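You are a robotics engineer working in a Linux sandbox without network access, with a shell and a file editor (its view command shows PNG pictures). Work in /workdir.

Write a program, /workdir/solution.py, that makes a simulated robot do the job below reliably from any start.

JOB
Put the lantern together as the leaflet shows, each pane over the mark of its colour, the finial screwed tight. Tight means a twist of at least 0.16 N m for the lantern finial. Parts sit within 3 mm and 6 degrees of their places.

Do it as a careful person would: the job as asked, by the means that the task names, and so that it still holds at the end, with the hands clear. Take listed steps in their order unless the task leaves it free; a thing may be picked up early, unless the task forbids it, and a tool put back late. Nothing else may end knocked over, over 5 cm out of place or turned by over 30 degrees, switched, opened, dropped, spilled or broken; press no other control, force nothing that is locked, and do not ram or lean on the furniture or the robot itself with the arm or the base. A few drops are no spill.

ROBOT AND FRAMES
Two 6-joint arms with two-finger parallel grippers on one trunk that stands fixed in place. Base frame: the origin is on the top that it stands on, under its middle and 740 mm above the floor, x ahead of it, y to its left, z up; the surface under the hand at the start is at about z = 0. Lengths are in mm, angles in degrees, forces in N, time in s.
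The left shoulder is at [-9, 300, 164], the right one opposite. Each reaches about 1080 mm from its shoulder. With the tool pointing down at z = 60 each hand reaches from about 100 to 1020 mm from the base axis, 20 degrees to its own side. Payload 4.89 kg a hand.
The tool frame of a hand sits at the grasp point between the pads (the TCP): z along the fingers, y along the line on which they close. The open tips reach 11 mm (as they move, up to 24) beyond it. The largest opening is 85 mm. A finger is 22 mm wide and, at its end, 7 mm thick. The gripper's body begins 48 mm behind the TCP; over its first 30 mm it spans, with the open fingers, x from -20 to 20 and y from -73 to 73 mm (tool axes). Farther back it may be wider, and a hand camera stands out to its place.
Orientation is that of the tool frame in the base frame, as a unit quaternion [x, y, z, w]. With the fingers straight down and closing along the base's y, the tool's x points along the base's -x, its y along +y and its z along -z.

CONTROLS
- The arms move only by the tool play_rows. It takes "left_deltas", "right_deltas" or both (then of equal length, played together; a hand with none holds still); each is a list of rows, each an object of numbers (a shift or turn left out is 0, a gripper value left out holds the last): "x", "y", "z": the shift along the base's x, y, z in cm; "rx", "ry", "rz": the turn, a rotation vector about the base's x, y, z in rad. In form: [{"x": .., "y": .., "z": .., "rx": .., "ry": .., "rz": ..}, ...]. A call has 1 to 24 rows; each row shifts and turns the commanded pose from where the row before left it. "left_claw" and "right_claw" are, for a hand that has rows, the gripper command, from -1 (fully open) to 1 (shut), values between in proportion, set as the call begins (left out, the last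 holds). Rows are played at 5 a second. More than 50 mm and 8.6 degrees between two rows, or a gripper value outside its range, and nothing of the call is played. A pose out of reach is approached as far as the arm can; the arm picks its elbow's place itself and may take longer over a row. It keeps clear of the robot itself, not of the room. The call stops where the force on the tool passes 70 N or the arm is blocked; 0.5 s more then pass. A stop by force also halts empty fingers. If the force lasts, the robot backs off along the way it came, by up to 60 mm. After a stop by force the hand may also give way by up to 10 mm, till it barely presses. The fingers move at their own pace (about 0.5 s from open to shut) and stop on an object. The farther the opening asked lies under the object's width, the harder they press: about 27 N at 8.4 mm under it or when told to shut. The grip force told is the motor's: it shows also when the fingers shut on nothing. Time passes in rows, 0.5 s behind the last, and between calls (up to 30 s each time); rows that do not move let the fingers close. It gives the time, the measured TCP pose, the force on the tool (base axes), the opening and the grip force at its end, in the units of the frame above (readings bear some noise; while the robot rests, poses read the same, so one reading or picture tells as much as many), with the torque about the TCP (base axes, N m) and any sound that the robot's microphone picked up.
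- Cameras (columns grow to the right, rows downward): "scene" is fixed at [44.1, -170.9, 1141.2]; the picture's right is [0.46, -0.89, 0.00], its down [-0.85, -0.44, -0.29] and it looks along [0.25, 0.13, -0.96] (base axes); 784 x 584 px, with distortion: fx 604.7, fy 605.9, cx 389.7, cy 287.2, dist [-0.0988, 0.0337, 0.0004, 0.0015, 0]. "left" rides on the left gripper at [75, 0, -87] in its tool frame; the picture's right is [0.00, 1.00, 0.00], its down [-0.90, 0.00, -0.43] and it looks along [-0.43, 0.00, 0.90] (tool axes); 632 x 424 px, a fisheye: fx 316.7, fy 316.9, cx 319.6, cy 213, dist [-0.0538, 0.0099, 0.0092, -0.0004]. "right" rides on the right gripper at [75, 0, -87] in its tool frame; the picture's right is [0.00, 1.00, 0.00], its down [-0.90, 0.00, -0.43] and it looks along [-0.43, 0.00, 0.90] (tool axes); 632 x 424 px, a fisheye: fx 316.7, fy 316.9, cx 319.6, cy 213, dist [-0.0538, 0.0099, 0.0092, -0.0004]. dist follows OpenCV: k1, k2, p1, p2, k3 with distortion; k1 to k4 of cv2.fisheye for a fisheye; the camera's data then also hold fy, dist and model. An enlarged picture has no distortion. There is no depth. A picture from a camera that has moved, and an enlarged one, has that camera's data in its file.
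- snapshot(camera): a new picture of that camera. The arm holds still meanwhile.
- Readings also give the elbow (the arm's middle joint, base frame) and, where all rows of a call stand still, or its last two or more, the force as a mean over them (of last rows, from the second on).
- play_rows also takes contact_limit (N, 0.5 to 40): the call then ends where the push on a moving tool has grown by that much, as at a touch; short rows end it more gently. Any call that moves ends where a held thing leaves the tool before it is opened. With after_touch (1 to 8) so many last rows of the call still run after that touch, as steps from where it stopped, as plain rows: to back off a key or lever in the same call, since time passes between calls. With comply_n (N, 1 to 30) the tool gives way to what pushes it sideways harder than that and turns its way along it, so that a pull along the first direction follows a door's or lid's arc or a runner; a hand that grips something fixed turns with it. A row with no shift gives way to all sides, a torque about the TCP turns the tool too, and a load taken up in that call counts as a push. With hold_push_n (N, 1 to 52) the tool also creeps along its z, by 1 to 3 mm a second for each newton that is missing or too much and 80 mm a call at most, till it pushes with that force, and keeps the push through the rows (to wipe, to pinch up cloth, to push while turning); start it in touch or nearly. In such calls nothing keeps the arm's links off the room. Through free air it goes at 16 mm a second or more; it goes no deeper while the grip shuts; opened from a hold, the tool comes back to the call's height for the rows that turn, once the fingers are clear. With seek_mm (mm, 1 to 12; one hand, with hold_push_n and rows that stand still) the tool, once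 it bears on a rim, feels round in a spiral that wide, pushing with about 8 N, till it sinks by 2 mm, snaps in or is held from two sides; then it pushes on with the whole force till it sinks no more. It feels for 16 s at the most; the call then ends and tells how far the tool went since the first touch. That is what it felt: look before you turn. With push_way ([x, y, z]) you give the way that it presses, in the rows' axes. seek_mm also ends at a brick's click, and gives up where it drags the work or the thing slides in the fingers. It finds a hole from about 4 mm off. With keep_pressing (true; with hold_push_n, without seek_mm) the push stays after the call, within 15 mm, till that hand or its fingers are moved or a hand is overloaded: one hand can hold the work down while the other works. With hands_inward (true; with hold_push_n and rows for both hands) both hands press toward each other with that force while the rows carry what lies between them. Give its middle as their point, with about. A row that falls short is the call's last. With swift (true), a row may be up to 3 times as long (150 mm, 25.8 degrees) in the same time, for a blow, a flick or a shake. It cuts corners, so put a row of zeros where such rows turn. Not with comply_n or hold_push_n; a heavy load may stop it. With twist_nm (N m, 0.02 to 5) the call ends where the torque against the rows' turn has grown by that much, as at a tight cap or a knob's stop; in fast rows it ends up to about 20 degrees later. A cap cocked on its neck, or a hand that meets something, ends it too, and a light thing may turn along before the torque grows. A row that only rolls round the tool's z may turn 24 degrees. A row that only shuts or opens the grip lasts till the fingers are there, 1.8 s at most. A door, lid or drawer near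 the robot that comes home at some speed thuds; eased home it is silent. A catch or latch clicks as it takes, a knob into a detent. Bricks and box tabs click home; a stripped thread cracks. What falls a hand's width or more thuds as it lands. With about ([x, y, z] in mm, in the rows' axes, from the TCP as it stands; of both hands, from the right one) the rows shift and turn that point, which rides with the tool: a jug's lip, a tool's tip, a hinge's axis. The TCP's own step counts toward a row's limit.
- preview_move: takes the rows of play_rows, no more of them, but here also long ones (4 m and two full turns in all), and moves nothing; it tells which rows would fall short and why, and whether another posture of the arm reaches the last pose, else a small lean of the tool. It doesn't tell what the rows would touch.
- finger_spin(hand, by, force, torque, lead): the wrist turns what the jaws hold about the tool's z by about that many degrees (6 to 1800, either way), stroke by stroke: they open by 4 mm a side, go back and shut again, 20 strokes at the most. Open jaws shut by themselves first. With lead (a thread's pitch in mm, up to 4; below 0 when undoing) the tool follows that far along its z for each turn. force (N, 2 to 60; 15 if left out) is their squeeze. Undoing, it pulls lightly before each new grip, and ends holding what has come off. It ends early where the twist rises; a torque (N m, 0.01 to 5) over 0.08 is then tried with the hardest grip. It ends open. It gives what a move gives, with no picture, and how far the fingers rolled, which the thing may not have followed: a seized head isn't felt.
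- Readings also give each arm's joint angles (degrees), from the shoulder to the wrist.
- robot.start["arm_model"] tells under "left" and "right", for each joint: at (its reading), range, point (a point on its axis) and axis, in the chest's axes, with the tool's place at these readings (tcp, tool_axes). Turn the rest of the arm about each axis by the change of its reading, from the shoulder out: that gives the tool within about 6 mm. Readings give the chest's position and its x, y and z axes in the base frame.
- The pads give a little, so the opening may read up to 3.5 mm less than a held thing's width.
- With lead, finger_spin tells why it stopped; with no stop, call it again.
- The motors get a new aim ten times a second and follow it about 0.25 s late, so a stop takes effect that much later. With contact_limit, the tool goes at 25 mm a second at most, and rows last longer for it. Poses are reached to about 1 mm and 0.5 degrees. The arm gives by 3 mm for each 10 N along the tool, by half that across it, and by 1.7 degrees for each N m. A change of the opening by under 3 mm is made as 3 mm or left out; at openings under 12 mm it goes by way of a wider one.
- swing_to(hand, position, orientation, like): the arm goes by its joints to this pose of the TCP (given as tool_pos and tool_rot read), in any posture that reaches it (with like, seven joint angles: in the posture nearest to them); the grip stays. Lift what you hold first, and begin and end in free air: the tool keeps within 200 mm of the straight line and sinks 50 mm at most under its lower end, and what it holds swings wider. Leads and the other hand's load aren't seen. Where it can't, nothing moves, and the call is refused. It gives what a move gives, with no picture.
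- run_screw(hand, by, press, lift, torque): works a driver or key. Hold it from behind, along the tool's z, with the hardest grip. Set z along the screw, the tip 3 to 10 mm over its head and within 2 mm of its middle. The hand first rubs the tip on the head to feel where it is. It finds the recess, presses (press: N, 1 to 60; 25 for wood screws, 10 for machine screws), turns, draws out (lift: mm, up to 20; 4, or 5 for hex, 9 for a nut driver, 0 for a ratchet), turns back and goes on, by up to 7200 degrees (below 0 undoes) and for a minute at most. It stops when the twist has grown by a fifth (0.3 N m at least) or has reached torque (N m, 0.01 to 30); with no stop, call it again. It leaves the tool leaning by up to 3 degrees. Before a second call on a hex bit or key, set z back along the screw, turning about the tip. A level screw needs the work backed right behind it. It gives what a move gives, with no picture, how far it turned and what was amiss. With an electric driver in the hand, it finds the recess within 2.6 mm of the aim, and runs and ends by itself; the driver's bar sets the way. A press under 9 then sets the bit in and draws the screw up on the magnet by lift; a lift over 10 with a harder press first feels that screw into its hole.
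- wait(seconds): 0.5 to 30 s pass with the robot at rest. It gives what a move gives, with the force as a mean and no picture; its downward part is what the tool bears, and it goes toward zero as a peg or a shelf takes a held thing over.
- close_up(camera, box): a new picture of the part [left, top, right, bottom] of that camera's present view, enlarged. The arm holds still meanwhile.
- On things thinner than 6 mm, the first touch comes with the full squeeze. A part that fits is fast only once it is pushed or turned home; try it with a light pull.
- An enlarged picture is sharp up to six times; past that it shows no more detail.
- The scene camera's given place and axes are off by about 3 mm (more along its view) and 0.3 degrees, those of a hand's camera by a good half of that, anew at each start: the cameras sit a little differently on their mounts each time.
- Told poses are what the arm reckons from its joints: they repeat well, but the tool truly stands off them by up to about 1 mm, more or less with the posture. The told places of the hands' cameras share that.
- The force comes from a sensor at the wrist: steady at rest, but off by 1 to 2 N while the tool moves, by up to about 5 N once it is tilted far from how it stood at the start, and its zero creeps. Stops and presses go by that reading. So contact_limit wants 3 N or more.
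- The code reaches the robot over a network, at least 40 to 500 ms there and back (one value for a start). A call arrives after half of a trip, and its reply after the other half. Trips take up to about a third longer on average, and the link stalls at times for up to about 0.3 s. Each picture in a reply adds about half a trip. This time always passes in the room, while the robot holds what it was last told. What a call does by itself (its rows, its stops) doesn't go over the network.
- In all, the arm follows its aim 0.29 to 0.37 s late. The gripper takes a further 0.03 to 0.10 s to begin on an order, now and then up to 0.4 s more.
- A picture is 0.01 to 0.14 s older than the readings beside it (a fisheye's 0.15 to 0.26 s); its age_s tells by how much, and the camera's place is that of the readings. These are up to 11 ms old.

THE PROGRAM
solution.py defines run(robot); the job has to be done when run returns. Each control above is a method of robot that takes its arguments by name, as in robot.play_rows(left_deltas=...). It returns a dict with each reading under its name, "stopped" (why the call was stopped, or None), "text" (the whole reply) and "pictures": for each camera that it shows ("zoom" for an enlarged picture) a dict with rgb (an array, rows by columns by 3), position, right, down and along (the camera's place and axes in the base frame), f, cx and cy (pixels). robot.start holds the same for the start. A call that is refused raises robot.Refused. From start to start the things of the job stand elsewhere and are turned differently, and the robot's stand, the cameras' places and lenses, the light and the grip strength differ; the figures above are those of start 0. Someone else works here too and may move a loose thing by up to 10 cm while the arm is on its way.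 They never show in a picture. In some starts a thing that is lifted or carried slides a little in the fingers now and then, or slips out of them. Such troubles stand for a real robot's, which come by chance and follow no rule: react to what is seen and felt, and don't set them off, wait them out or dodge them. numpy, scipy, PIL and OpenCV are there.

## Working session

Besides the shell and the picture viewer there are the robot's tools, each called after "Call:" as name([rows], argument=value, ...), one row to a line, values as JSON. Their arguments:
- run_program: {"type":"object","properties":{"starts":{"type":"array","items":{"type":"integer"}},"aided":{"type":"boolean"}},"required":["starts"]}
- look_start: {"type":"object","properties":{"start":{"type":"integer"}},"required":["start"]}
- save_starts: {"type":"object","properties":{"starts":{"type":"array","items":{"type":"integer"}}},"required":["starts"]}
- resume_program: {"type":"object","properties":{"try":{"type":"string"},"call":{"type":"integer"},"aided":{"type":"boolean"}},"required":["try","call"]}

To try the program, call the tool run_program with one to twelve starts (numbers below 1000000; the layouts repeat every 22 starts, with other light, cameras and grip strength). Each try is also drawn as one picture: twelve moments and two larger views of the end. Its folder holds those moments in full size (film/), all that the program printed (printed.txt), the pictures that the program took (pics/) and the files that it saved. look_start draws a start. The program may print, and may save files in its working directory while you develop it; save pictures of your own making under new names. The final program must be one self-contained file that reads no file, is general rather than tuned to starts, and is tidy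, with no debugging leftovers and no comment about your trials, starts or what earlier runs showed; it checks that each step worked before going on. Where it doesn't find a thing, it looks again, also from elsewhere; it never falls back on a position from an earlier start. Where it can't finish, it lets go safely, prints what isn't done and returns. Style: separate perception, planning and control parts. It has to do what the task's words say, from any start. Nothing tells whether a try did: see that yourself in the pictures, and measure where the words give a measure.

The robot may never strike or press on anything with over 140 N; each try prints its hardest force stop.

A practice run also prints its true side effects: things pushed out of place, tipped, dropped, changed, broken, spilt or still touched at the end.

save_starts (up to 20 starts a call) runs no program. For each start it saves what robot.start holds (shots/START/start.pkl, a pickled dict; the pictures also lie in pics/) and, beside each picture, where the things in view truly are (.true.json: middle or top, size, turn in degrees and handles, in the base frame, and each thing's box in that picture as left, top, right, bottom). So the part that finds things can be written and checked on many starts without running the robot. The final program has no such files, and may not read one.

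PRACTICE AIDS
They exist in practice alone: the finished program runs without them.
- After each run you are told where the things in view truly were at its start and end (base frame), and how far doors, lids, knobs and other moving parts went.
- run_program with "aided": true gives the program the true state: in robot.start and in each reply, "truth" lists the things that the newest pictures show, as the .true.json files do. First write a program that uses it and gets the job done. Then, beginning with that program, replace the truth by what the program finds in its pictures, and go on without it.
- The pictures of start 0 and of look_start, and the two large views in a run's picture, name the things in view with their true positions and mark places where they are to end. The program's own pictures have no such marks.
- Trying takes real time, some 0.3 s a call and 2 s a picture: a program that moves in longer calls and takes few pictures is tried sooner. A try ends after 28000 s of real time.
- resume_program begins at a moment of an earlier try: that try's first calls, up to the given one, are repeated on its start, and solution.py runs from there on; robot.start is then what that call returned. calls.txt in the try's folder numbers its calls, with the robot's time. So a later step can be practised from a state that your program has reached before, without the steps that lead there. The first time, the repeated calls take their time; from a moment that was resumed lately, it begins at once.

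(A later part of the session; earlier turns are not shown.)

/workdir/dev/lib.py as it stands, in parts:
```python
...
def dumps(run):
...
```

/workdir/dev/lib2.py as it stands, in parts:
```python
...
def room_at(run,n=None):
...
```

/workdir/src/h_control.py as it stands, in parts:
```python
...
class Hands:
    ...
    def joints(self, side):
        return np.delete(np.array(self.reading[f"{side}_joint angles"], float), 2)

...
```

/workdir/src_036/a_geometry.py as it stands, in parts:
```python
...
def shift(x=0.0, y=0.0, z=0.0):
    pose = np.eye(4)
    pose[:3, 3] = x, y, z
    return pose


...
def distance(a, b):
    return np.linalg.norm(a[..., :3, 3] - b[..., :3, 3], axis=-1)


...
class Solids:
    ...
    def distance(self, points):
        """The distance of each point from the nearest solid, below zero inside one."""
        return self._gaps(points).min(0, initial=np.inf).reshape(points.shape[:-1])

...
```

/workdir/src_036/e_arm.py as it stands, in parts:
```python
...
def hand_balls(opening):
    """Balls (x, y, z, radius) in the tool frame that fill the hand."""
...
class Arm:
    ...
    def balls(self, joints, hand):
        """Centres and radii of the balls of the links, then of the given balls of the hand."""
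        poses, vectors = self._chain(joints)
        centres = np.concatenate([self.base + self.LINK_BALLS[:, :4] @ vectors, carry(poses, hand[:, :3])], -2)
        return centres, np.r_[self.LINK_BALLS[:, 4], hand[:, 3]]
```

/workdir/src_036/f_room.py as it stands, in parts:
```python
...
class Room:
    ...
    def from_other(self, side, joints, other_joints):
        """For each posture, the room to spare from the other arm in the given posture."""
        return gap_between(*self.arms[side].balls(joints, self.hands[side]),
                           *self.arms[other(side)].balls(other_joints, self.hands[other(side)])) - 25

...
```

```bash
cd /workdir; cat dev/log.py; cat dev/exp11.py; ls runs | tail -12; grep -n "DRAG" runs/037_start274/log.txt
```

```text
# ---- development logging (not part of the final program)
import time as _time
_LOG = open("log.txt", "w", buffering=1)
_ST = {"truth": None, "n": 0, "pic": 0, "t0": _time.time()}
_NAMES = {"cup": "candle cup", "rack": "pane holder", "leaflet": "leaflet"}


def _log(*a):
    print(f"[{_ST['n']}]", *a, file=_LOG)


def _r(v, n=1):
    return np.round(np.asarray(v, float), n).tolist()


def _true(kind, point):
    name = _NAMES.get(kind.name, "lantern " + kind.name.split()[-1])
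    c = [t for t in _ST["truth"] or [] if t["name"] == name]
    return min(c, key=lambda t: np.linalg.norm(np.array(t["centre"]) - point), default=None)


def _fit(f):
    if f is None:
        return "None"
    m = f.kind.middle(f.pose)
    s = f"{f.kind.name} {_r(m)} yaw{heading(f.pose, 2 if 45 < lean(f.pose) < 135 else 0):.1f} lean{lean(f.pose):.1f} s{f.support:.2f} p{f.paint:.2f} v{f.share:.2f} m{f.merit:.0f} {'GOOD' if f.good else 'bad'} pic{getattr(f.view, 'n', '')}"
    t = _true(f.kind, m)
    if t:
        c = carry(f.pose, [(0, 0, {"candle": 35.5}.get(f.kind.name, f.kind.size[1] / 2))])[0]
        s += f" err{_r(c - t['centre'])} T(yaw{t['yaw']:.0f} tilt{t['tilt']})"
    return s


class _Robot:
    def __init__(self, robot):
        self._robot, self.start, self.Refused = robot, robot.start, robot.Refused

    def __getattr__(self, name):
        def call(**k):
            out = getattr(self._robot, name)(**k)
            _ST["n"] += 1
            _ST["truth"] = out.get("truth") or _ST["truth"]
            if out.get("stopped") and "as much as was asked" not in out["stopped"] or out.get("sound"):
                _log("  STOP", name, out.get("stopped"), out.get("sound"))
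            return out
        return call


def _wrap(owner, name, after):
    inner = owner[name] if isinstance(owner, dict) else getattr(owner, name)

    def outer(*a, **k):
        try:
            out = inner(*a, **k)
        except Exception as e:
            _log(f"  !{name} {type(e).__name__} {e}")
            if not isinstance(e, (Setback, Stuck)):
                import traceback
                _log(traceback.format_exc())
            raise
        text = after(out, *a, **k)
        if text:
            _log(text)
        return out
    owner.__setitem__(name, outer) if isinstance(owner, dict) else setattr(owner, name, outer)


import pickle as _pickle
_DUMP = open("dump.pkl", "wb")


def _dump(**k):
    _pickle.dump(dict(n=_ST["n"], truth=_ST["truth"], **k), _DUMP)
    _DUMP.flush()


def _tag(view, eyes, side, picture):
    view.n = _ST["n"]
    load = eyes.room.load
    _dump(side=side, pose=view.pose.copy(), grey=eyes.greys[side], balls=view.balls, tool=eyes.hands.pose(side),
          things=[(t.kind.name, t.pose.copy(), t.fitted) for t in eyes.room.things], opening=eyes.hands.opening(side),
          load=load and (load.side, load.thing.kind.name, load.grip, eyes.hands.pose(load.side)))


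def _hand(out, eyes):
    load = eyes.room.load
    d = untwist(inverse(eyes.hands.pose(load.side) @ inverse(load.grip)) @ out.pose)
    return f"  in_hand d{_r(d)} " + _fit(out)


_wrap(Eyes, "_view", _tag)
_wrap(globals(), "search", lambda f, *a, **k: "  search " + _fit(f))
_wrap(globals(), "search_fallen", lambda f, v, *a, **k: f"  fallen{len(v)} " + _fit(f))
_wrap(globals(), "read_slot", lambda f, *a, **k: "    slot " + _fit(f))
_wrap(globals(), "calibration", lambda o, *a: f"calibration {_r(untwist(o[0]), 2)} {_r(o[1][:3, 3])}")
_wrap(Eyes, "in_hand", _hand)
_wrap(Eyes, "confirm", lambda f, e, s, t: f"  confirm d{_r(f.kind.middle(f.pose) - t.middle())} " + _fit(f))
_wrap(Mover, "try_to_go", lambda o, m, side, goal, *a, **k: None if o else f"  NO WAY {side} {_r(goal, 0)} from {_r(m.hands.joints(side), 0)} other {_r(m.hands.joints(other(side)), 0)}")
_wrap(Mover, "feel", lambda o, m, side, goal, *a: f"    feel {side} touched={o} off{_r(m.hands.pose(side)[:3, 3] - goal[:3, 3])} F{m.hands.reading[side + '_force']}")
_wrap(Mover, "sink", lambda o, m, side, goal, *a: f"  sink h{o:.1f} {m.room.load.thing.kind.name}")
_wrap(Eyes, "measure", lambda f, *a, **k: "  measure " + _fit(f))
_wrap(Mover, "slide", lambda o, m, side, goal, *a: f"  slide off{_r(m.hands.pose(side)[:3, 3] - goal[:3, 3])} {angle_between(m.hands.pose(side), goal):.2f}" if distance(m.hands.pose(side), goal) > 0.45 else None)
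_wrap(Hands, "grip", lambda o, h, side, w: f"  grip {w} -> {o}")
_wrap(Hands, "spin", lambda o, h, side, *a: f"  spin {o} z{h.pose(side)[2, 3]} rolled {h.reading.get('fingers rolled')} T{h.reading[side + '_ft_torque']} {h.reading['stopped']}")
_wrap(Planner, "first_move", lambda o, *a: f"PICK {o[0].kind.name} {o[1].side} at {_r(o[0].middle(), 0)} tilt{180 - lean(o[1].grip):.0f}{'E' if by_edges(o[0].kind, o[1].grip) else ''} cost{o[1].cost:.0f} q{_r(o[1].postures[0], 0)} t={_time.time() - _ST['t0']:.0f}" if o else "PICK none")
_wrap(Planner, "next_hold", lambda o, *a, **k: f"PUT final={o.place.final} {_r(o.pose[:3, 3], 0)} lean{lean(o.pose):.0f} cost{o.cost:.0f} q{_r(o.postures[0], 0)}" if o else "PUT none")
_wrap(Planner, "_first_drag", lambda o, p, t, *a: f"DRAG {t.kind.name} {o[0].side} {_r(t.middle(), 0)} by {_r(o[1][:2, 3], 0)} tilt{180 - lean(o[0].pose @ o[0].grip):.0f}" if o else "DRAG none")
_wrap(Mover, "wipe", lambda o, m, side, goal: f"  wipe off{_r(m.hands.pose(side)[:3, 3] - goal[:3, 3])} F{m.hands.reading[side + '_force']}")
_wrap(Mover, "withdraw", lambda *a: None)
for _name in ("_fetch", "_place", "fit", "put_away", "make_room"):
    _wrap(Fitter, _name, lambda *a: None)
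_wrap(Scout, "survey", lambda o, s: "SURVEY " + "; ".join(f"{t.kind.name} {_r(t.middle()[:2], 0)}" for t in s.room.things))
_plain_run = run


def run(robot):
    _plain_run(_Robot(robot))
    _log(f"END t={_time.time() - _ST['t0']:.0f}")


# ---- experiment: let go of each part once in mid-air, then let the program recover
_KINDS = [CUP, CANDLE, PANES["red"], PANES["red"], ROOF, DOME, FINIAL]


def run(robot):
    robot = _Robot(robot)
    hands, room = Hands(robot), Room(robot.start)
    mover = Mover(hands, room)
    eyes = Eyes(robot, hands, room)
    scout = Scout(eyes, mover, room)
    fitter = Fitter(scout, mover, room)
    rng = np.random.default_rng(int(abs(robot.start["left_tool_pos"][0] * 10 + robot.start["pictures"]["left"]["rgb"].sum())))
    scout.survey()
    fitter.make_room()
    for kind in _KINDS:
        try:
            if kind is not ROOF:
                with contextlib.suppress(Setback):
                    fitter._fetch(kind)
                    side = room.load.side
                    now = hands.pose(side)
                    away = rng.choice([10, 30, 60, 90]) * unit(np.r_[rng.normal(size=2), 0])
                    goal = shift(*away[:2], rng.uniform(-20, 30) if kind not in PANES.values() else rng.uniform(0, 30)) @ now @ twist([0, 0, 0, *rng.normal(size=3) * 5])
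                    mover.try_to_go(side, room.arms[side].joints(goal))
                    hands.grip(side, room.load.width + 12)
                    hands.grip(side, 0)
                    _log(f"DROP {kind.name}")
                    mover.check(None)
                if rng.random() < 0.5:
                    with contextlib.suppress(Setback):
                        scout.find(kind)
                        fitter._free(kind)
            fitter.fit(kind)
            _log(f"DONE {kind.name}")
        except Stuck as e:
            _log(f"FAILED {kind.name} {e}")
            fitter.put_away()
    mover.withdraw()
    _log(f"END t={_time.time() - _ST['t0']:.0f}")
036_start242
036_start244
036_start246
036_start248
036_start250
036_start252
037_start265
037_start267
037_start269
037_start271
037_start274
037_start281
60:[73] DRAG frame right [219.0, 208.0, 58.0] by [10.0, -17.0] tilt0
68:[86] DRAG frame right [218.0, 208.0, 58.0] by [10.0, -17.0] tilt0
75:[96] DRAG frame right [218.0, 208.0, 58.0] by [10.0, -17.0] tilt0
83:[106] DRAG frame right [218.0, 208.0, 58.0] by [13.0, -15.0] tilt0
```

```bash
cd /workdir; sed -n 55,95p runs/037_start274/log.txt; echo; grep -n -A12 "DRAG\|make_room\|frame_drag" runs/036_start252/log.txt | head -50; sed -n 72,90p runs/037_start274/calls.txt | cut -c1-260
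```

```text
[67]   search cup [211.0, -147.1, 15.0] yaw0.3 lean0.0 s0.07 p1.00 v1.00 m-121 bad pic67 err[-288.0, -108.1, 0.0] T(yaw178 tilt0)
[68]   search cup [123.4, -269.3, 15.0] yaw-0.0 lean0.0 s0.01 p1.00 v1.00 m-137 bad pic68 err[-375.6, -230.3, -0.0] T(yaw178 tilt0)
[72]   search finial [409.3, 5.5, 12.7] yaw-42.7 lean90.0 s0.59 p0.90 v1.00 m38 GOOD pic72 err[-2.7, -2.5, -0.3] T(yaw-43 tilt90)
[73]   search cup [495.2, -40.0, 14.9] yaw-2.8 lean0.0 s0.76 p1.00 v1.00 m128 GOOD pic73 err[-3.8, -1.0, -0.1] T(yaw178 tilt0)
[73] SURVEY leaflet [577.0, 296.0]; frame [219.0, 208.0]; rack [221.0, -32.0]; yellow pane [229.0, 40.0]; red pane [224.0, -8.0]; blue pane [219.0, -56.0]; green pane [214.0, -103.0]; roof [201.0, 648.0]; rack [275.0, 424.0]; yellow pane [276.0, 496.0]; green pane [276.0, 448.0]; blue pane [277.0, 400.0]; red pane [275.0, 352.0]; dome [417.0, -227.0]; candle [511.0, -314.0]; finial [409.0, 5.0]; cup [495.0, -40.0]
[73] DRAG frame right [219.0, 208.0, 58.0] by [10.0, -17.0] tilt0
[78]   measure frame [218.4, 207.5, 58.2] yaw54.8 lean0.0 s0.97 p1.00 v1.00 m563 GOOD pic78 err[0.4, -0.5, 0.2] T(yaw55 tilt0)
[79]   grip 0 -> 0.0
[80]   slide off[0.6, -0.7, -0.4] 0.30
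[83]     feel right touched=True off[0.4, -0.1, 7.5] F[0.3, -0.2, 1.0]
[84]   slide off[-0.1, -0.6, 0.0] 0.22
[85]   grip 85.0 -> 85.2
[86]   measure frame [218.3, 207.6, 58.1] yaw54.8 lean0.0 s0.98 p1.00 v0.97 m556 GOOD pic86 err[0.3, -0.4, 0.1] T(yaw55 tilt0)
[86] DRAG frame right [218.0, 208.0, 58.0] by [10.0, -17.0] tilt0
[88]   measure frame [218.3, 207.9, 58.1] yaw54.8 lean0.0 s0.97 p1.00 v1.00 m564 GOOD pic88 err[0.3, -0.1, 0.1] T(yaw55 tilt0)
[89]   grip 0 -> 0.0
[93]     feel right touched=True off[0.2, 0.4, 7.7] F[1.1, -0.3, 1.0]
[94]   slide off[-0.0, 0.0, 0.6] 0.30
[95]   grip 85.0 -> 85.2
[96]   measure frame [218.4, 207.7, 58.1] yaw54.8 lean0.0 s0.97 p1.00 v1.00 m564 GOOD pic96 err[0.4, -0.3, 0.1] T(yaw55 tilt0)
[96] DRAG frame right [218.0, 208.0, 58.0] by [10.0, -17.0] tilt0
[98]   measure frame [218.1, 208.0, 58.1] yaw54.8 lean0.0 s0.97 p1.00 v1.00 m564 GOOD pic98 err[0.1, -0.0, 0.1] T(yaw55 tilt0)
[99]   grip 0 -> 0.0
[100]   slide off[0.3, 0.1, 0.5] 0.32
[103]     feel right touched=True off[0.5, 0.5, 7.6] F[0.5, -0.3, 1.2]
[104]   slide off[-0.7, -0.8, -0.0] 0.16
[105]   grip 85.0 -> 85.2
[106]   measure frame [218.2, 207.9, 58.1] yaw54.8 lean0.0 s0.98 p1.00 v0.98 m559 GOOD pic106 err[0.2, -0.1, 0.1] T(yaw55 tilt0)
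[106] DRAG frame right [218.0, 208.0, 58.0] by [13.0, -15.0] tilt0
[108]   measure frame [218.4, 207.9, 58.2] yaw54.8 lean0.0 s0.97 p1.00 v1.00 m564 GOOD pic108 err[0.4, -0.1, 0.2] T(yaw55 tilt0)
[109]   grip 0 -> 0.0
[113]     feel right touched=True off[0.0, 0.1, 7.3] F[0.5, -0.4, 1.0]
[115]   grip 85.0 -> 84.8
[116]   measure frame [218.5, 207.8, 58.2] yaw54.8 lean0.0 s0.95 p1.00 v1.00 m545 GOOD pic116 err[0.5, -0.2, 0.2] T(yaw55 tilt0)
[116] PICK cup right at [495.0, -40.0, 15.0] tilt0 cost-13 q[28.0, 25.0, 109.0, 134.0, 90.0, 0.0] t=332
[118]   search cup [498.7, -38.7, 14.7] yaw-3.0 lean0.0 s0.94 p1.00 v1.00 m194 GOOD pic118 err[-0.3, 0.3, -0.3] T(yaw178 tilt0)
[118]   measure cup [498.7, -38.7, 14.7] yaw-3.0 lean0.0 s0.94 p1.00 v1.00 m194 GOOD pic118 err[-0.3, 0.3, -0.3] T(yaw178 tilt0)
[119]   slide off[0.9, 0.3, -0.5] 0.22
[121]     feel right touched=False off[0.2, 0.3, -0.2] F[0.0, -0.2, 0.2]
[122]   grip 0 -> 35.2
[123]   slide off[-0.1, -0.6, -0.4] 0.29

72 139.6 s close_up
73 140.1 s close_up
74 146.2 s play_rows
75 150.7 s play_rows
76 154.1 s play_rows
77 157.4 s play_rows
78 157.4 s close_up
79 159.6 s play_rows
80 160.8 s play_rows
81 165.1 s play_rows
82 169.2 s play_rows
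83 172.7 s play_rows
84 175.6 s play_rows
85 177.7 s play_rows
86 177.7 s close_up
87 179.8 s play_rows
88 179.9 s close_up
89 182.0 s play_rows
90 183.3 s play_rows
```

```bash
cd /workdir; cat src/b_parts.py; grep -n -A32 "def make_room" src_036/i_job.py; grep -n -A32 "def frame_drag\|def drag" src_036/g_plan.py
```

```text
# ============================================================================ the parts

PANE_COLOURS = ("red", "yellow", "green", "blue")    # the leaflet's order
MARK_COLOURS = ("green", "blue", "red", "yellow") * 2    # anticlockwise from the frame's x axis
HERE = shift()


@dataclass(eq=False)
class Kind:
    """A kind of thing, in its own frame: the origin under its middle, z up as it is fitted."""
    name: str
    size: tuple    # width, height
    edges: Edges
    paint: dict    # colour: points that show it
    solids: Solids
    core: Solids = field(default_factory=Solids)    # what hides its own edges
    period: float = 0.0    # the turn about z after which it looks the same; 0 for turned parts
    rests: tuple = ((0, 0),)    # its pitch and its spin where it rests by itself, the usual way first
    tumbles: tuple = tuple((pitch, 0) for pitch in range(0, 181, 18))    # the same after a fall, when it may lean on things
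    blur: float = 0.35    # how far off its edges may show
    tint: float = np.inf    # how far below its top it shows its colour from above

    def resting(self, pitch, spin):
        """Its pose on the table with its middle over the origin, spun about its axis and tipped over."""
        tipped = turn("y", pitch) @ turn("z", spin) @ shift(z=-self.size[1] / 2)
        return shift(z=-carry(tipped, self.edges.points)[:, 2].min() if pitch else self.size[1] / 2) @ tipped

    def stances(self, poses):
        """The poses with their middles over the origin, each turned all round in steps small enough for a search."""
        step = min(10.0, 700 / max(self.size)) if self.period != 360 else 5.0
        return np.array([turn("z", yaw) @ shift(*-self.middle(pose)[:2]) @ pose for pose in poses
                         for yaw in np.arange(0, 360 if 5 < lean(pose) < 175 else self.period or 1, step)])

    def alike(self, pose):
        """The poses in which it rests and looks just as it does in this one."""
        if not self.period and 8 < lean(pose) < 172:
            return (shift(*pose[:3, 3]) @ turn("z", heading(pose, 2)) @ turn("y", lean(pose)))[None]
        ends = [HERE, shift(z=self.size[1]) @ turn("y", 180)] if self in PANES.values() else [HERE]
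        return np.array([pose @ end @ turn("z", yaw) for end in ends for yaw in np.arange(0, 360, self.period or 15)])

    def nearest_alike(self, pose, wanted):
        poses = self.alike(pose)
        return poses[angle_between(poses, wanted).argmin()]

    def middle(self, pose):
        return carry(pose, [(0, 0, self.size[1] / 2)])[0]


def inside(radius, low, high):
    """Points spread through an upright cylinder."""
    around = np.radians(np.arange(0, 360, 60))
    return np.array([(radius * np.cos(a + z), radius * np.sin(a + z), z) for z in np.linspace(low, high, 4) for a in around])


def disc(along, across):
    around = np.radians(np.arange(0, 360, 15))
    return Edges.marking(np.stack([along * np.cos(around), across * np.sin(around), 0 * around], -1))


def rectangle(x, y, spacing=1.5):
    return Edges.marking([(x[0], y[0], 0), (x[1], y[0], 0), (x[1], y[1], 0), (x[0], y[1], 0)], spacing)


def stack(*tiers):
    """Upright cylinders, each given by its radius and its top."""
    return together(Solids.cylinder(HERE, radius, (0, top)) for radius, top in tiers)


def frame_kind():
    posts = eightfold(together(Solids.box(HERE, (57, 67), lips, (24, 116)) for lips in ((16, 27), (-27, -16))))
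    spots = spread((41, 51), (-9, 0, 9), [24])
    paint = {colour: np.vstack([carry(turn("z", 45 * k + half), spots) for half in (0, 180)])
             for k, colour in enumerate(MARK_COLOURS[:4])}
    marks = eightfold(rectangle((37, 55), (-15, 15)).at(shift(z=24)))
    return Kind("frame", (160, 116), marks, paint, posts + stack((84, 23), (22.8, 33)), posts, 180)


def roof_kind():
    dots = eightfold(disc(1.95, 2.5).at(shift(52.7, 0, 27.7) @ turn("y", 35.4)))
    edges = Edges.lathe([(72.8, 13.2), (20.7, 50.2)], 8) + dots * 2 + Edges.lathe([(20, 52), (20, 75)])
    paint = np.vstack([inside(30, 15, 40), inside(58, 12, 16)])
    return Kind("roof", (150, 121), edges, {"brass": paint},
                stack((79, 25), (61, 38), (41, 50), (20, 75), (4, 121)), stack((19, 74)), 45,
                tumbles=((0, 0), *itertools.product((12, 24), (0, 15, 30))))


def leaflet_kind():
    sheet, across = shift(0, -96.3, 0) @ turn("x", 60.5), (-217, 217)
    paint = carry(sheet, spread(np.linspace(-200, 200, 11), np.linspace(10, 295, 8), [0]))
    solids = (Solids.box(sheet, across, (0, 308), (-4, 6)) + Solids.box(HERE, across, (50, 102), (0, 270))
              + Solids.box(HERE, across, (-25, 50), (0, 125)))
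    return Kind("leaflet", (420, 265), rectangle((-210.7, 210.7), (0, 305), 8).at(sheet), {"paper": paint}, solids, period=360)


def rack_kind():
    bars = together(rectangle((-34, 34), bar) for bar in ((-92, -75), (-69, -27), (-21, 21), (27, 69), (75, 92)))
    paint = spread((-28, 0, 28), (-84, -58, -38, -10, 10, 38, 58, 84), [28])
    return Kind("rack", (184, 28), bars.at(shift(z=28)), {"wood": paint},
                Solids.box(HERE, (-34, 34), (-92, 92), (0, 28)), period=180)


def pane_kind(colour):
    edges = Edges.block(20, 2, 91)
    across = np.abs(edges.vectors[:, 1]) > 0
    return Kind(f"{colour} pane", (40, 91), edges[~across] + edges[across] * 5,
                {colour: spread((-19.5, -15, -5, 5, 15, 19.5), [0], (0, 0.5, 11, 28, 45, 63, 80, 90.5, 91))},
                Solids.box(HERE, (-20, 20), (-2, 2), (0, 91)), period=180, rests=((0, 0), (90, 0), (90, 90)),
                tumbles=((0, 0), *itertools.product((45, 70, 90), (0, 45, 70, 90, 110, 135))), tint=13)


def dome_kind():
    radii = (12.5, 18.3, 22.2, 24.6, 25.6, 25.7, 24.8, 22.8, 20.0, 16.9, 13.6, 10.0)
    skin = Edges.lathe(zip(radii, np.linspace(0, 34, len(radii))))
    holes = disc(4.55, 4.55).at(shift(z=34)) + disc(5.8, 5.8).at(turn("y", 180))
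    return Kind("dome", (50, 34), skin[~skin.sharp] + holes * 3, {"copper": inside(13, 8, 22)},
                stack((25.5, 24), (17, 34)), rests=((0, 0), (70, 0), (180, 0)), blur=0.7)


FRAME, ROOF, LEAFLET, RACK, DOME = frame_kind(), roof_kind(), leaflet_kind(), rack_kind(), dome_kind()
PANES = {colour: pane_kind(colour) for colour in PANE_COLOURS}
CUP = Kind("cup", (36, 30), Edges.lathe([(17, 0), (18, 1), (18, 30), (14.8, 30)]), {"grey": inside(10, 8, 28)},
           stack((18, 30)), rests=((0, 0), (90, 0), (180, 0)))
CANDLE = Kind("candle", (26, 66), Edges.lathe([(13, 0), (13, 66)]) + Edges.lathe([(0.7, 66), (0.7, 71)]) * 2,
              {"wax": inside(7, 20, 66)}, stack((13, 66)), Solids.cylinder(HERE, 12, (1, 65)), rests=((0, 0), (90, 0)))
FINIAL = Kind("finial", (26, 39.5), Edges.lathe([(12.4, 0), (13, 1.2), (13, 16), (6, 21.5), (8, 28.5), (0.3, 39.5)]),
              {"brass": np.vstack([inside(6, 4, 13), inside(2, 20, 30)])}, stack((13, 18), (8, 39.5)),
              Solids.cylinder(HERE, 12, (1, 16)) + Solids.cylinder(HERE, 5, (16, 31)), rests=((90, 0), (0, 0), (116, 0)))
RACK_SLOTS = np.array([shift(0, y, 12) for y in (-72, -24, 24, 72)])
STEPS = [CUP, CANDLE, *(PANES[colour] for colour in PANE_COLOURS for _ in range(2)), ROOF, DOME, FINIAL]


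@dataclass
class Handling:
    """How a part is held, and where it belongs."""
    pinch: float    # the height at which the pads take it
    width: float    # its width there
    base: Kind    # what it is fitted to
    seat: float    # its height on that
    guide: float    # how far above that it enters its guide
    tilt: float    # how far the hand may lean when fitting it
    slant: float = 50.0    # how far it may lean elsewhere


HANDLING = {CUP: Handling(23, 36, FRAME, 24, 10, 15), CANDLE: Handling(54, 26, FRAME, 29.5, 24.5, 30),
            ROOF: Handling(66, 40, FRAME, 107, 9, 30), DOME: Handling(14, 49, ROOF, 75, 46, 30, 60),
            FINIAL: Handling(12, 26, ROOF, 108.7, 4.8, 0), FRAME: Handling(27, 0, None, 0, 0, 0),
            **dict.fromkeys(PANES.values(), Handling(81, 4, FRAME, 24, 92, 15))}
GROOVE_APOTHEM, SLOT_DEPTH = 62.0, 16.0
THREAD_PITCH, THREAD_LENGTH = 1.25, 7.5


def by_edges(kind, grip):
    """Whether a grip, the tool's pose in the part's frame, has a pane by its long edges."""
    return kind in PANES.values() and abs(grip[0, 1]) > 0.7


def span(kind, grip):
    """How wide a part is between the pads."""
    return kind.size[0] if by_edges(kind, grip) else HANDLING[kind].width


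@dataclass(eq=False)
class Thing:
    kind: Kind
    pose: np.ndarray
    carrier: "Thing" = None    # the frame or the rack that it is in
    votes: collections.Counter = field(default_factory=collections.Counter)    # for a pane, what it has looked like

    @property
    def fitted(self):
        return self.carrier is not None and self.carrier.kind is FRAME

    def solids(self):
        return self.kind.solids.at(self.pose)

    def middle(self):
        return self.kind.middle(self.pose)
161:    def make_room(self):
162-        """Drags the frame by its socket, as little as it takes, if it stands where a shoulder has to pass."""
163-        for _ in range(4):
164-            if not (plan := self.mover.planner().frame_drag()):
165-                return
166-            with contextlib.suppress(Setback):
167-                self._drag(self.room.all_of(FRAME)[0], *plan)
168-
169-    def _drag(self, frame, hold, drag):
170-        side, expected = hold.side, frame.pose
171-        self.mover.go(hold, FULL_OPENING)
172-        self.scout.locate(side, frame)
173-        if distance(frame.pose, expected) > 3:
174-            raise Setback("the frame is not where it was")
175-        self._return_to(hold)
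176-        self.hands.grip(side, 0)
177-        tool = frame.pose @ inverse(expected) @ hold.pose @ hold.grip
178-        with self.mover.reaching(side, hold.lift @ tool):
179-            if not self.mover.feel(side, tool):
180-                self.mover.slide(side, shift(*SOCKET_PLAY * unit(drag[:3, 3])) @ drag @ tool, 1.5)
181-                self.room.relocate(frame, drag @ frame.pose)
182-                self.mover.slide(side, drag @ tool, 1.5)
183-                self.mover.slide(side, hold.lift @ drag @ tool)
184-        self.hands.grip(side, FULL_OPENING)
185-        self.scout.locate(side, frame)
186-
187-    def fit(self, kind):
188-        for _ in range(ATTEMPTS):
189-            try:
190-                if self.room.load is None:
191-                    self._fetch(kind)
192-                planner, onward = self.mover.planner(), not self.room.load.doubtful
193-                hold = planner.next_hold(onward) or planner.next_hold(not onward)
144:    def frame_drag(self):
145-        """If the frame stands where a shoulder has to pass: a hold in its socket, and the shortest drag that clears it."""
146-        frame = self.room.all_of(FRAME)[0]
147-        others = self.room.solids(without=[frame]) + self.room.trunk
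148-
149-        def shoulder_gap(drag):
150-            return min(self.room.shoulder_gaps(side, ALL_PANS, frame.solids().at(drag)).min() for side in SIDES)
151-
152-        if shoulder_gap(HERE) > 0:
153-            return None
154-        grip = shift(z=HANDLING[FRAME].pinch) @ FINGERS_DOWN @ shift(z=-finger_reach(0))
155-        place = Place(np.array([frame.pose @ turn("z", 45 * k) for k in range(8)]))
156-        holds = sorted(filter(None, (self.hold(frame, place, side, grip) for side in SIDES)), key=lambda hold: hold.cost)
157-        for length, bearing in itertools.product(range(10, 40, 5), np.radians(range(0, 360, 10))):
158-            drag = shift(length * np.cos(bearing), length * np.sin(bearing))
159-            if shoulder_gap(drag) > 6 and others.distance(frame.solids().at(drag).rims()).min() > 12:
160-                for hold in holds:
161-                    if self.hold(frame, Place((drag @ hold.pose)[None]), hold.side, grip):
162-                        return hold, drag
163-        return None
164-
165-    def seats(self, kind):
166-        """The free places for a part in the lantern."""
167-        handling, frame = HANDLING[kind], self.room.all_of(FRAME)[0]
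168-        base = self.room.all_of(handling.base)[0].pose @ shift(z=handling.seat)
169-        if kind not in PANES.values():
170-            return [Place(kind.alike(base), frame)]
171-        grooves = [base @ turn("z", 45 * k) @ shift(GROOVE_APOTHEM) @ turn("z", 90)
172-                   for k, colour in enumerate(MARK_COLOURS) if PANES[colour] is kind]
173-        return [Place(kind.alike(groove), frame) for groove in grooves if not self.room.pane_in(groove)]
174-
175-    def stopovers(self, thing):
176-        """Places where a part can be set down, to be taken anew in another way or by the other hand."""
```

```bash
cd /workdir; grep -n "PICK candle\|fingers did not\|near the robot" runs/037_start269/log.txt | head -8; grep -n -m3 -B1 -A10 "PICK candle left" runs/037_start269/log.txt | tail -30 | cut -c1-220; cat dev/lib2.py; grep -n -A6 "^def heading" src/a_geometry.py; ls runs/037_start269
```

```text
98:[146] PICK candle left at [199.0, -368.0, 33.0] tilt0 cost-4 q[70.0, 49.0, 61.0, 110.0, 90.0, -37.0] t=585
172:[278] PICK candle left at [163.0, -378.0, 12.0] tilt45 cost35 q[69.0, 46.0, 102.0, 193.0, 78.0, -12.0] t=1318
180:[289]   !_fetch Setback the fingers did not close on it
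181:[289] PICK candle left at [163.0, -376.0, 13.0] tilt45 cost31 q[69.0, 46.0, 103.0, 193.0, 78.0, -12.0] t=1368
188:[297]   !_fetch Setback the fingers did not close on it
189:[297] PICK candle left at [163.0, -376.0, 13.0] tilt45 cost31 q[69.0, 46.0, 103.0, 193.0, 78.0, -12.0] t=1392
195:[305]   !_fetch Setback the fingers did not close on it
196:[305] PICK candle left at [163.0, -376.0, 13.0] tilt45 cost31 q[69.0, 46.0, 103.0, 193.0, 78.0, -12.0] t=1419
101-[151]   slide off[0.7, -0.5, -0.7] 0.13
102-[153]     feel left touched=False off[0.1, -0.2, -0.3] F[-0.7, -0.1, -0.7]
103-[154]   grip 0 -> 26.0
104-[155]   slide off[-0.0, -0.1, 0.7] 0.27
105-[157]   grip 38 -> 38.4
106-[158]   grip 0 -> 0.0
107-[158] DROP candle
108-[162]   fallen1 candle [190.5, -428.8, 14.6] yaw73.0 lean90.6 s0.84 p0.95 v1.00 m126 GOOD pic162 err[2.3, 4.6, 1.6] T(yaw-17 tilt90)
--
171-[278]   fallen3 candle [163.3, -378.2, 12.2] yaw95.0 lean90.7 s0.72 p0.89 v0.95 m78 GOOD pic278 err[0.0, 2.3, -0.8] T(yaw-176 tilt90)
172:[278] PICK candle left at [163.0, -378.0, 12.0] tilt45 cost35 q[69.0, 46.0, 102.0, 193.0, 78.0, -12.0] t=1318
173-[283]   search candle [162.8, -376.3, 13.2] yaw94.4 lean90.6 s0.87 p1.00 v1.00 m153 GOOD pic283 err[-0.4, 4.2, 0.2] T(yaw-176 tilt90)
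174-[283]   measure candle [162.8, -376.3, 13.2] yaw94.4 lean90.6 s0.87 p1.00 v1.00 m153 GOOD pic283 err[-0.4, 4.2, 0.2] T(yaw-176 tilt90)
175-[284]   slide off[4.2, -2.8, 1.7] 0.85
176-[286]     feel left touched=False off[4.2, -2.8, 71.6] F[-1.5, 0.5, 0.4]
177-[287]   grip 0 -> 0.0
178-[288]   grip 44.52531438176976 -> 44.4
179-[289]   slide off[4.1, -2.3, 1.5] 0.85
180-[289]   !_fetch Setback the fingers did not close on it
181:[289] PICK candle left at [163.0, -376.0, 13.0] tilt45 cost31 q[69.0, 46.0, 103.0, 193.0, 78.0, -12.0] t=1368
182-[291]   measure candle [162.8, -375.9, 13.1] yaw94.4 lean90.6 s0.87 p1.00 v1.00 m150 GOOD pic291 err[-0.4, 4.6, 0.1] T(yaw-176 tilt90)
183-[292]   slide off[2.8, -2.2, 1.4] 0.48
184-[294]     feel left touched=False off[2.8, -2.2, 71.3] F[-1.7, 0.5, 0.4]
185-[295]   grip 0 -> 0.0
186-[296]   grip 46.69541395377655 -> 46.4
187-[297]   slide off[0.9, -0.7, 0.2] 0.48
188-[297]   !_fetch Setback the fingers did not close on it
189-[297] PICK candle left at [163.0, -376.0, 13.0] tilt45 cost31 q[69.0, 46.0, 103.0, 193.0, 78.0, -12.0] t=1392
190-[299]   measure candle [162.9, -376.2, 13.0] yaw94.5 lean90.6 s0.86 p1.00 v1.00 m147 GOOD pic299 err[-0.3, 4.3, 0.0] T(yaw-176 tilt90)
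191-[300]   slide off[0.8, -0.4, 0.2] 0.46
exec(open('/workdir/dev/lib.py').read())
LAY=json.load(open('/workdir/dev/layouts.json'))
KN={'frame':FRAME,'roof':ROOF,'holder':RACK,'leaflet':LEAFLET,'cup':CUP,'candle':CANDLE,'dome':DOME,'finial':FINIAL,'pane':PANES['red']}
def layout(s):
    L=[list(t) for t in LAY[str(s%22)]]
    if s%22==1 and not any(t[0]=='dome' for t in L): L.append(['dome',[38,-544,17],0])
    out=[]
    for n,c,y in L:
        if n=='holder' or any(t.kind is KN[n] and np.hypot(*(t.middle()[:2]-c[:2]))<20 for t in out): continue
        P=shift(c[0],c[1],12 if n=='pane' else 0)@turn('z',y)
        if n=='finial': P=P@FINIAL.resting(90,0)
        out.append(Thing(KN[n],P))
    panes=[t for t in out if t.kind is KN['pane']]; fr=[t for t in out if t.kind is FRAME][0]
    for sg in (-1,1):
        g=sorted([p for p in panes if (p.pose[1,3]-fr.pose[1,3])*sg>0],key=lambda p:p.pose[1,3])
        assert len(g)==4,(s,len(g))
        out.append(Thing(RACK,shift(*np.mean([p.pose[:2,3] for p in g],0),0)@turn('z',heading(g[0].pose))))
        for p,c in zip(g[::int(sg)],('red','blue','green','yellow') if sg>0 else ('yellow','red','blue','green')): p.kind=PANES[c]
    return out

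def room_at(run,n=None):
    D=dumps(run); d=D[n or max(D)]; R=Room(pickle.load(open('/workdir/shots/0/start.pkl','rb')))
    R.things=[Thing(KINDS[nm],p) for nm,p,_ in d['things']]
    fr=R.all_of(FRAME)[0]
    for t,(_,_,f) in zip(R.things,d['things']):
        if f: t.carrier=fr
        elif t.kind in PANES.values(): t.carrier=min(R.all_of(RACK),key=lambda r:distance(r.pose,t.pose))
    R.outline_table(); return R
64:def heading(pose, column=0):
65-    return np.degrees(np.arctan2(pose[1, column], pose[0, column]))
66-
67-
68-def lean(pose):
69-    """The angle between a pose's z axis and the vertical."""
70-    return np.degrees(np.arccos(np.clip(pose[..., 2, 2], -1.0, 1.0)))
calls.txt
dump.pkl
film
film.png
log.txt
pics
printed.txt
solution.py
```

```bash
cd /workdir; cat dev/lib.py | head -40; cat > dev/t27.py <<'EOF'
exec(open('/workdir/dev/lib2.py').read())
R=room_at('037_start269',283)
D=dumps('037_start269')
for n in (283,291):
    d=D[n]; arm=R.arms['left']; q=arm.joints(d['tool']); print(n,d['side'],q.round(0),d['tool'][:3,3].round(0))
    for dz in (0,-35,-70):
        q=arm.joints(shift(z=dz)@d['tool'])
        c,r=arm.balls(q,hand_balls(45))
        g=R.trunk.distance(c)-r; g[:5]=999
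        k=np.argsort(g)[:4]; print(dz,q.round(0),[(int(i),round(g[i],1),c[i].round(0).tolist(),r[i]) for i in k])
        for qq in ([-20,-15,98,113,90,0],):
            print('  other',R.from_other('left',q[None],np.array(qq,float))+25)
EOF
python3 dev/t27.py; grep -n "near the robot" -r runs/037_start269/*.txt | head -3 | cut -c1-400; sed -n 160,172p runs/037_start269/log.txt | cut -c1-200
```

```text
import sys,glob,json,pickle,time
sys.path.insert(0,'/workdir/dev')
for f in sorted(glob.glob('/workdir/src/[a-z]_*.py')): exec(compile(open(f).read(),f,'exec'))
from PIL import Image
from cam import save,grid
def pic(f):
    if f.endswith('.pkl'):
        d=pickle.load(open(f,'rb')); return d['pic']
    p=json.load(open(f[:-4]+'.json')); p['rgb']=np.array(Image.open(f).convert('RGB')); return p
def draw(view,rgb,kind,pose,col=(0,255,0),screen=None,r=3,im=None):
    im=rgb.copy() if im is None else im
    t=Trace(view,kind,pose,screen or Solids(),320)
    off=view.edge_offsets(t.pixels,t.normals,4) if len(t.pixels) else []
    for (u,v),o in zip(t.pixels,off): cv2.circle(im,(int(round(u*4)),int(round(v*4))),r,col if abs(o)<2 else (255,0,255),-1,cv2.LINE_AA,2)
    return im
KINDS={k.name:k for k in [FRAME,ROOF,LEAFLET,RACK,DOME,CUP,CANDLE,FINIAL,*PANES.values()]}
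def dumps(run):
    run=glob.glob(f'/workdir/runs/{run}')[0] if not run.startswith(('/','runs')) else run
    files=[f for f in sorted(glob.glob(f'{run}/pics/*.png'),key=lambda f:int(f.split('/')[-1].split('_')[0])) if '/000_' not in f]
    out={}
    with open(f'{run}/dump.pkl','rb') as f:
        for file in files:
            try: d=pickle.load(f)
            except Exception: break
            d['file']=file; out[d['n']]=d
    return out
def picfile(run,n): return dumps(run)[n]['file']
def mkview(d):
    p=pic(d['file']); c=inverse(Camera(p).pose)@d['pose']; v=View(d['side'],p,c if np.abs(c-HERE).max()>1e-4 else None,d['grey'],d['balls']); v.rgb=p['rgb']; return v
283 left [ 69.  38. 102. 185.  79. -11.] [ 164. -345.   98.]
0 [ 69.  38. 102. 185.  79. -11.] [(5, np.float64(28.5), [-54.0, 333.0, 214.0], np.float64(54.0)), (38, np.float64(29.4), [139.0, -355.0, 80.0], np.float64(4.0)), (39, np.float64(31.6), [137.0, -357.0, 95.0], np.float64(7.0)), (42, np.float64(32.2), [136.0, -350.0, 88.0], np.float64(7.0))]
  other [-92.26509736]
-35 [ 69.  42. 102. 189.  79. -11.] [(39, np.float64(16.6), [137.0, -357.0, 60.0], np.float64(7.0)), (37, np.float64(17.4), [140.0, -365.0, 55.0], np.float64(4.0)), (42, np.float64(20.3), [136.0, -350.0, 53.0], np.float64(7.0)), (40, np.float64(22.1), [136.0, -349.0, 67.0], np.float64(7.0))]
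  other [-61.11057771]
-70 [ 69.  46. 102. 193.  79. -11.] [(39, np.float64(16.6), [137.0, -357.0, 25.0], np.float64(7.0)), (37, np.float64(17.4), [140.0, -365.0, 20.0], np.float64(4.0)), (45, np.float64(20.0), [124.0, -328.0, 47.0], np.float64(16.0)), (42, np.float64(20.3), [136.0, -350.0, 18.0], np.float64(7.0))]
  other [-48.81169635]
291 left [ 69.  38. 102. 185.  78. -12.] [ 163. -344.   98.]
0 [ 69.  38. 102. 185.  78. -12.] [(5, np.float64(28.5), [-54.0, 333.0, 214.0], np.float64(54.0)), (38, np.float64(29.3), [138.0, -354.0, 80.0], np.float64(4.0)), (39, np.float64(31.5), [136.0, -356.0, 95.0], np.float64(7.0)), (37, np.float64(32.1), [139.0, -364.0, 90.0], np.float64(4.0))]
  other [-92.2496662]
-35 [ 69.  42. 103. 189.  78. -12.] [(39, np.float64(16.5), [136.0, -356.0, 60.0], np.float64(7.0)), (37, np.float64(17.1), [139.0, -364.0, 55.0], np.float64(4.0)), (42, np.float64(20.3), [135.0, -350.0, 53.0], np.float64(7.0)), (40, np.float64(22.2), [135.0, -348.0, 67.0], np.float64(7.0))]
  other [-60.72547885]
-70 [ 69.  46. 102. 192.  78. -12.] [(39, np.float64(16.5), [136.0, -356.0, 25.0], np.float64(7.0)), (37, np.float64(17.1), [139.0, -364.0, 20.0], np.float64(4.0)), (42, np.float64(20.3), [135.0, -350.0, 18.0], np.float64(7.0)), (45, np.float64(20.5), [123.0, -327.0, 47.0], np.float64(16.0))]
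  other [-49.00257061]
runs/037_start269/log.txt:212:[322]   STOP play_rows stopped in row 2 (left hand): the arm was blocked (arm near the robot's body); the commanded pose is now the measured one None
runs/037_start269/log.txt:213:[322]   !try_to_go Setback stopped in row 2 (left hand): the arm was blocked (arm near the robot's body); the commanded pose is now the measured one
runs/037_start269/log.txt:214:[322]   !_fetch Setback stopped in row 2 (left hand): the arm was blocked (arm near the robot's body); the commanded pose is now the measured one
[257]   slide off[-0.3, 1.5, -1.5] 0.40
[258]   slide off[-0.0, -0.5, -0.4] 0.15
[259]   grip 85.0 -> 85.2
[259]   !_fetch Setback it could not be taken where it was
[264]   fallen1 candle [2.0, -195.4, 13.1] yaw-89.4 lean90.6 s0.04 p1.00 v0.52 m-52 bad pic264 err[-161.0, 180.1, 0.0] T(yaw-176 tilt90)
[265]   fallen1 candle [-54.4, -64.6, 30.1] yaw-120.4 lean125.3 s0.34 p1.00 v0.83 m-19 bad pic265 err[-218.4, 311.6, 15.6] T(yaw-176 tilt90)
[269]   fallen1 candle [539.4, -1.8, 23.1] yaw-58.8 lean113.1 s0.58 p0.58 v0.60 m22 GOOD pic269 err[377.5, 374.3, 9.2] T(yaw-176 tilt90)
[270]   fallen1 candle [165.1, -377.4, 24.9] yaw-84.6 lean82.3 s0.77 p0.97 v1.00 m120 GOOD pic270 err[2.3, -1.8, 12.2] T(yaw-176 tilt90)
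[271]   fallen1 candle [-106.2, -133.1, 34.1] yaw-43.5 lean130.7 s0.72 p0.00 v0.16 m3 bad pic271 err[-267.8, 243.6, 19.4] T(yaw-176 tilt90)
[278]   fallen3 candle [163.3, -378.2, 12.2] yaw94.9 lean90.6 s0.75 p0.89 v0.95 m85 GOOD pic273 err[0.1, 2.3, -0.8] T(yaw-176 tilt90)
[278]   fallen3 candle [163.2, -376.4, 12.3] yaw-86.7 lean91.5 s0.70 p0.92 v0.96 m76 GOOD pic276 err[0.3, -0.9, -0.8] T(yaw-176 tilt90)
[278]   fallen3 candle [163.3, -378.2, 12.2] yaw95.0 lean90.7 s0.72 p0.89 v0.95 m78 GOOD pic278 err[0.0, 2.3, -0.8] T(yaw-176 tilt90)
[278] PICK candle left at [163.0, -378.0, 12.0] tilt45 cost35 q[69.0, 46.0, 102.0, 193.0, 78.0, -12.0] t=1318
```

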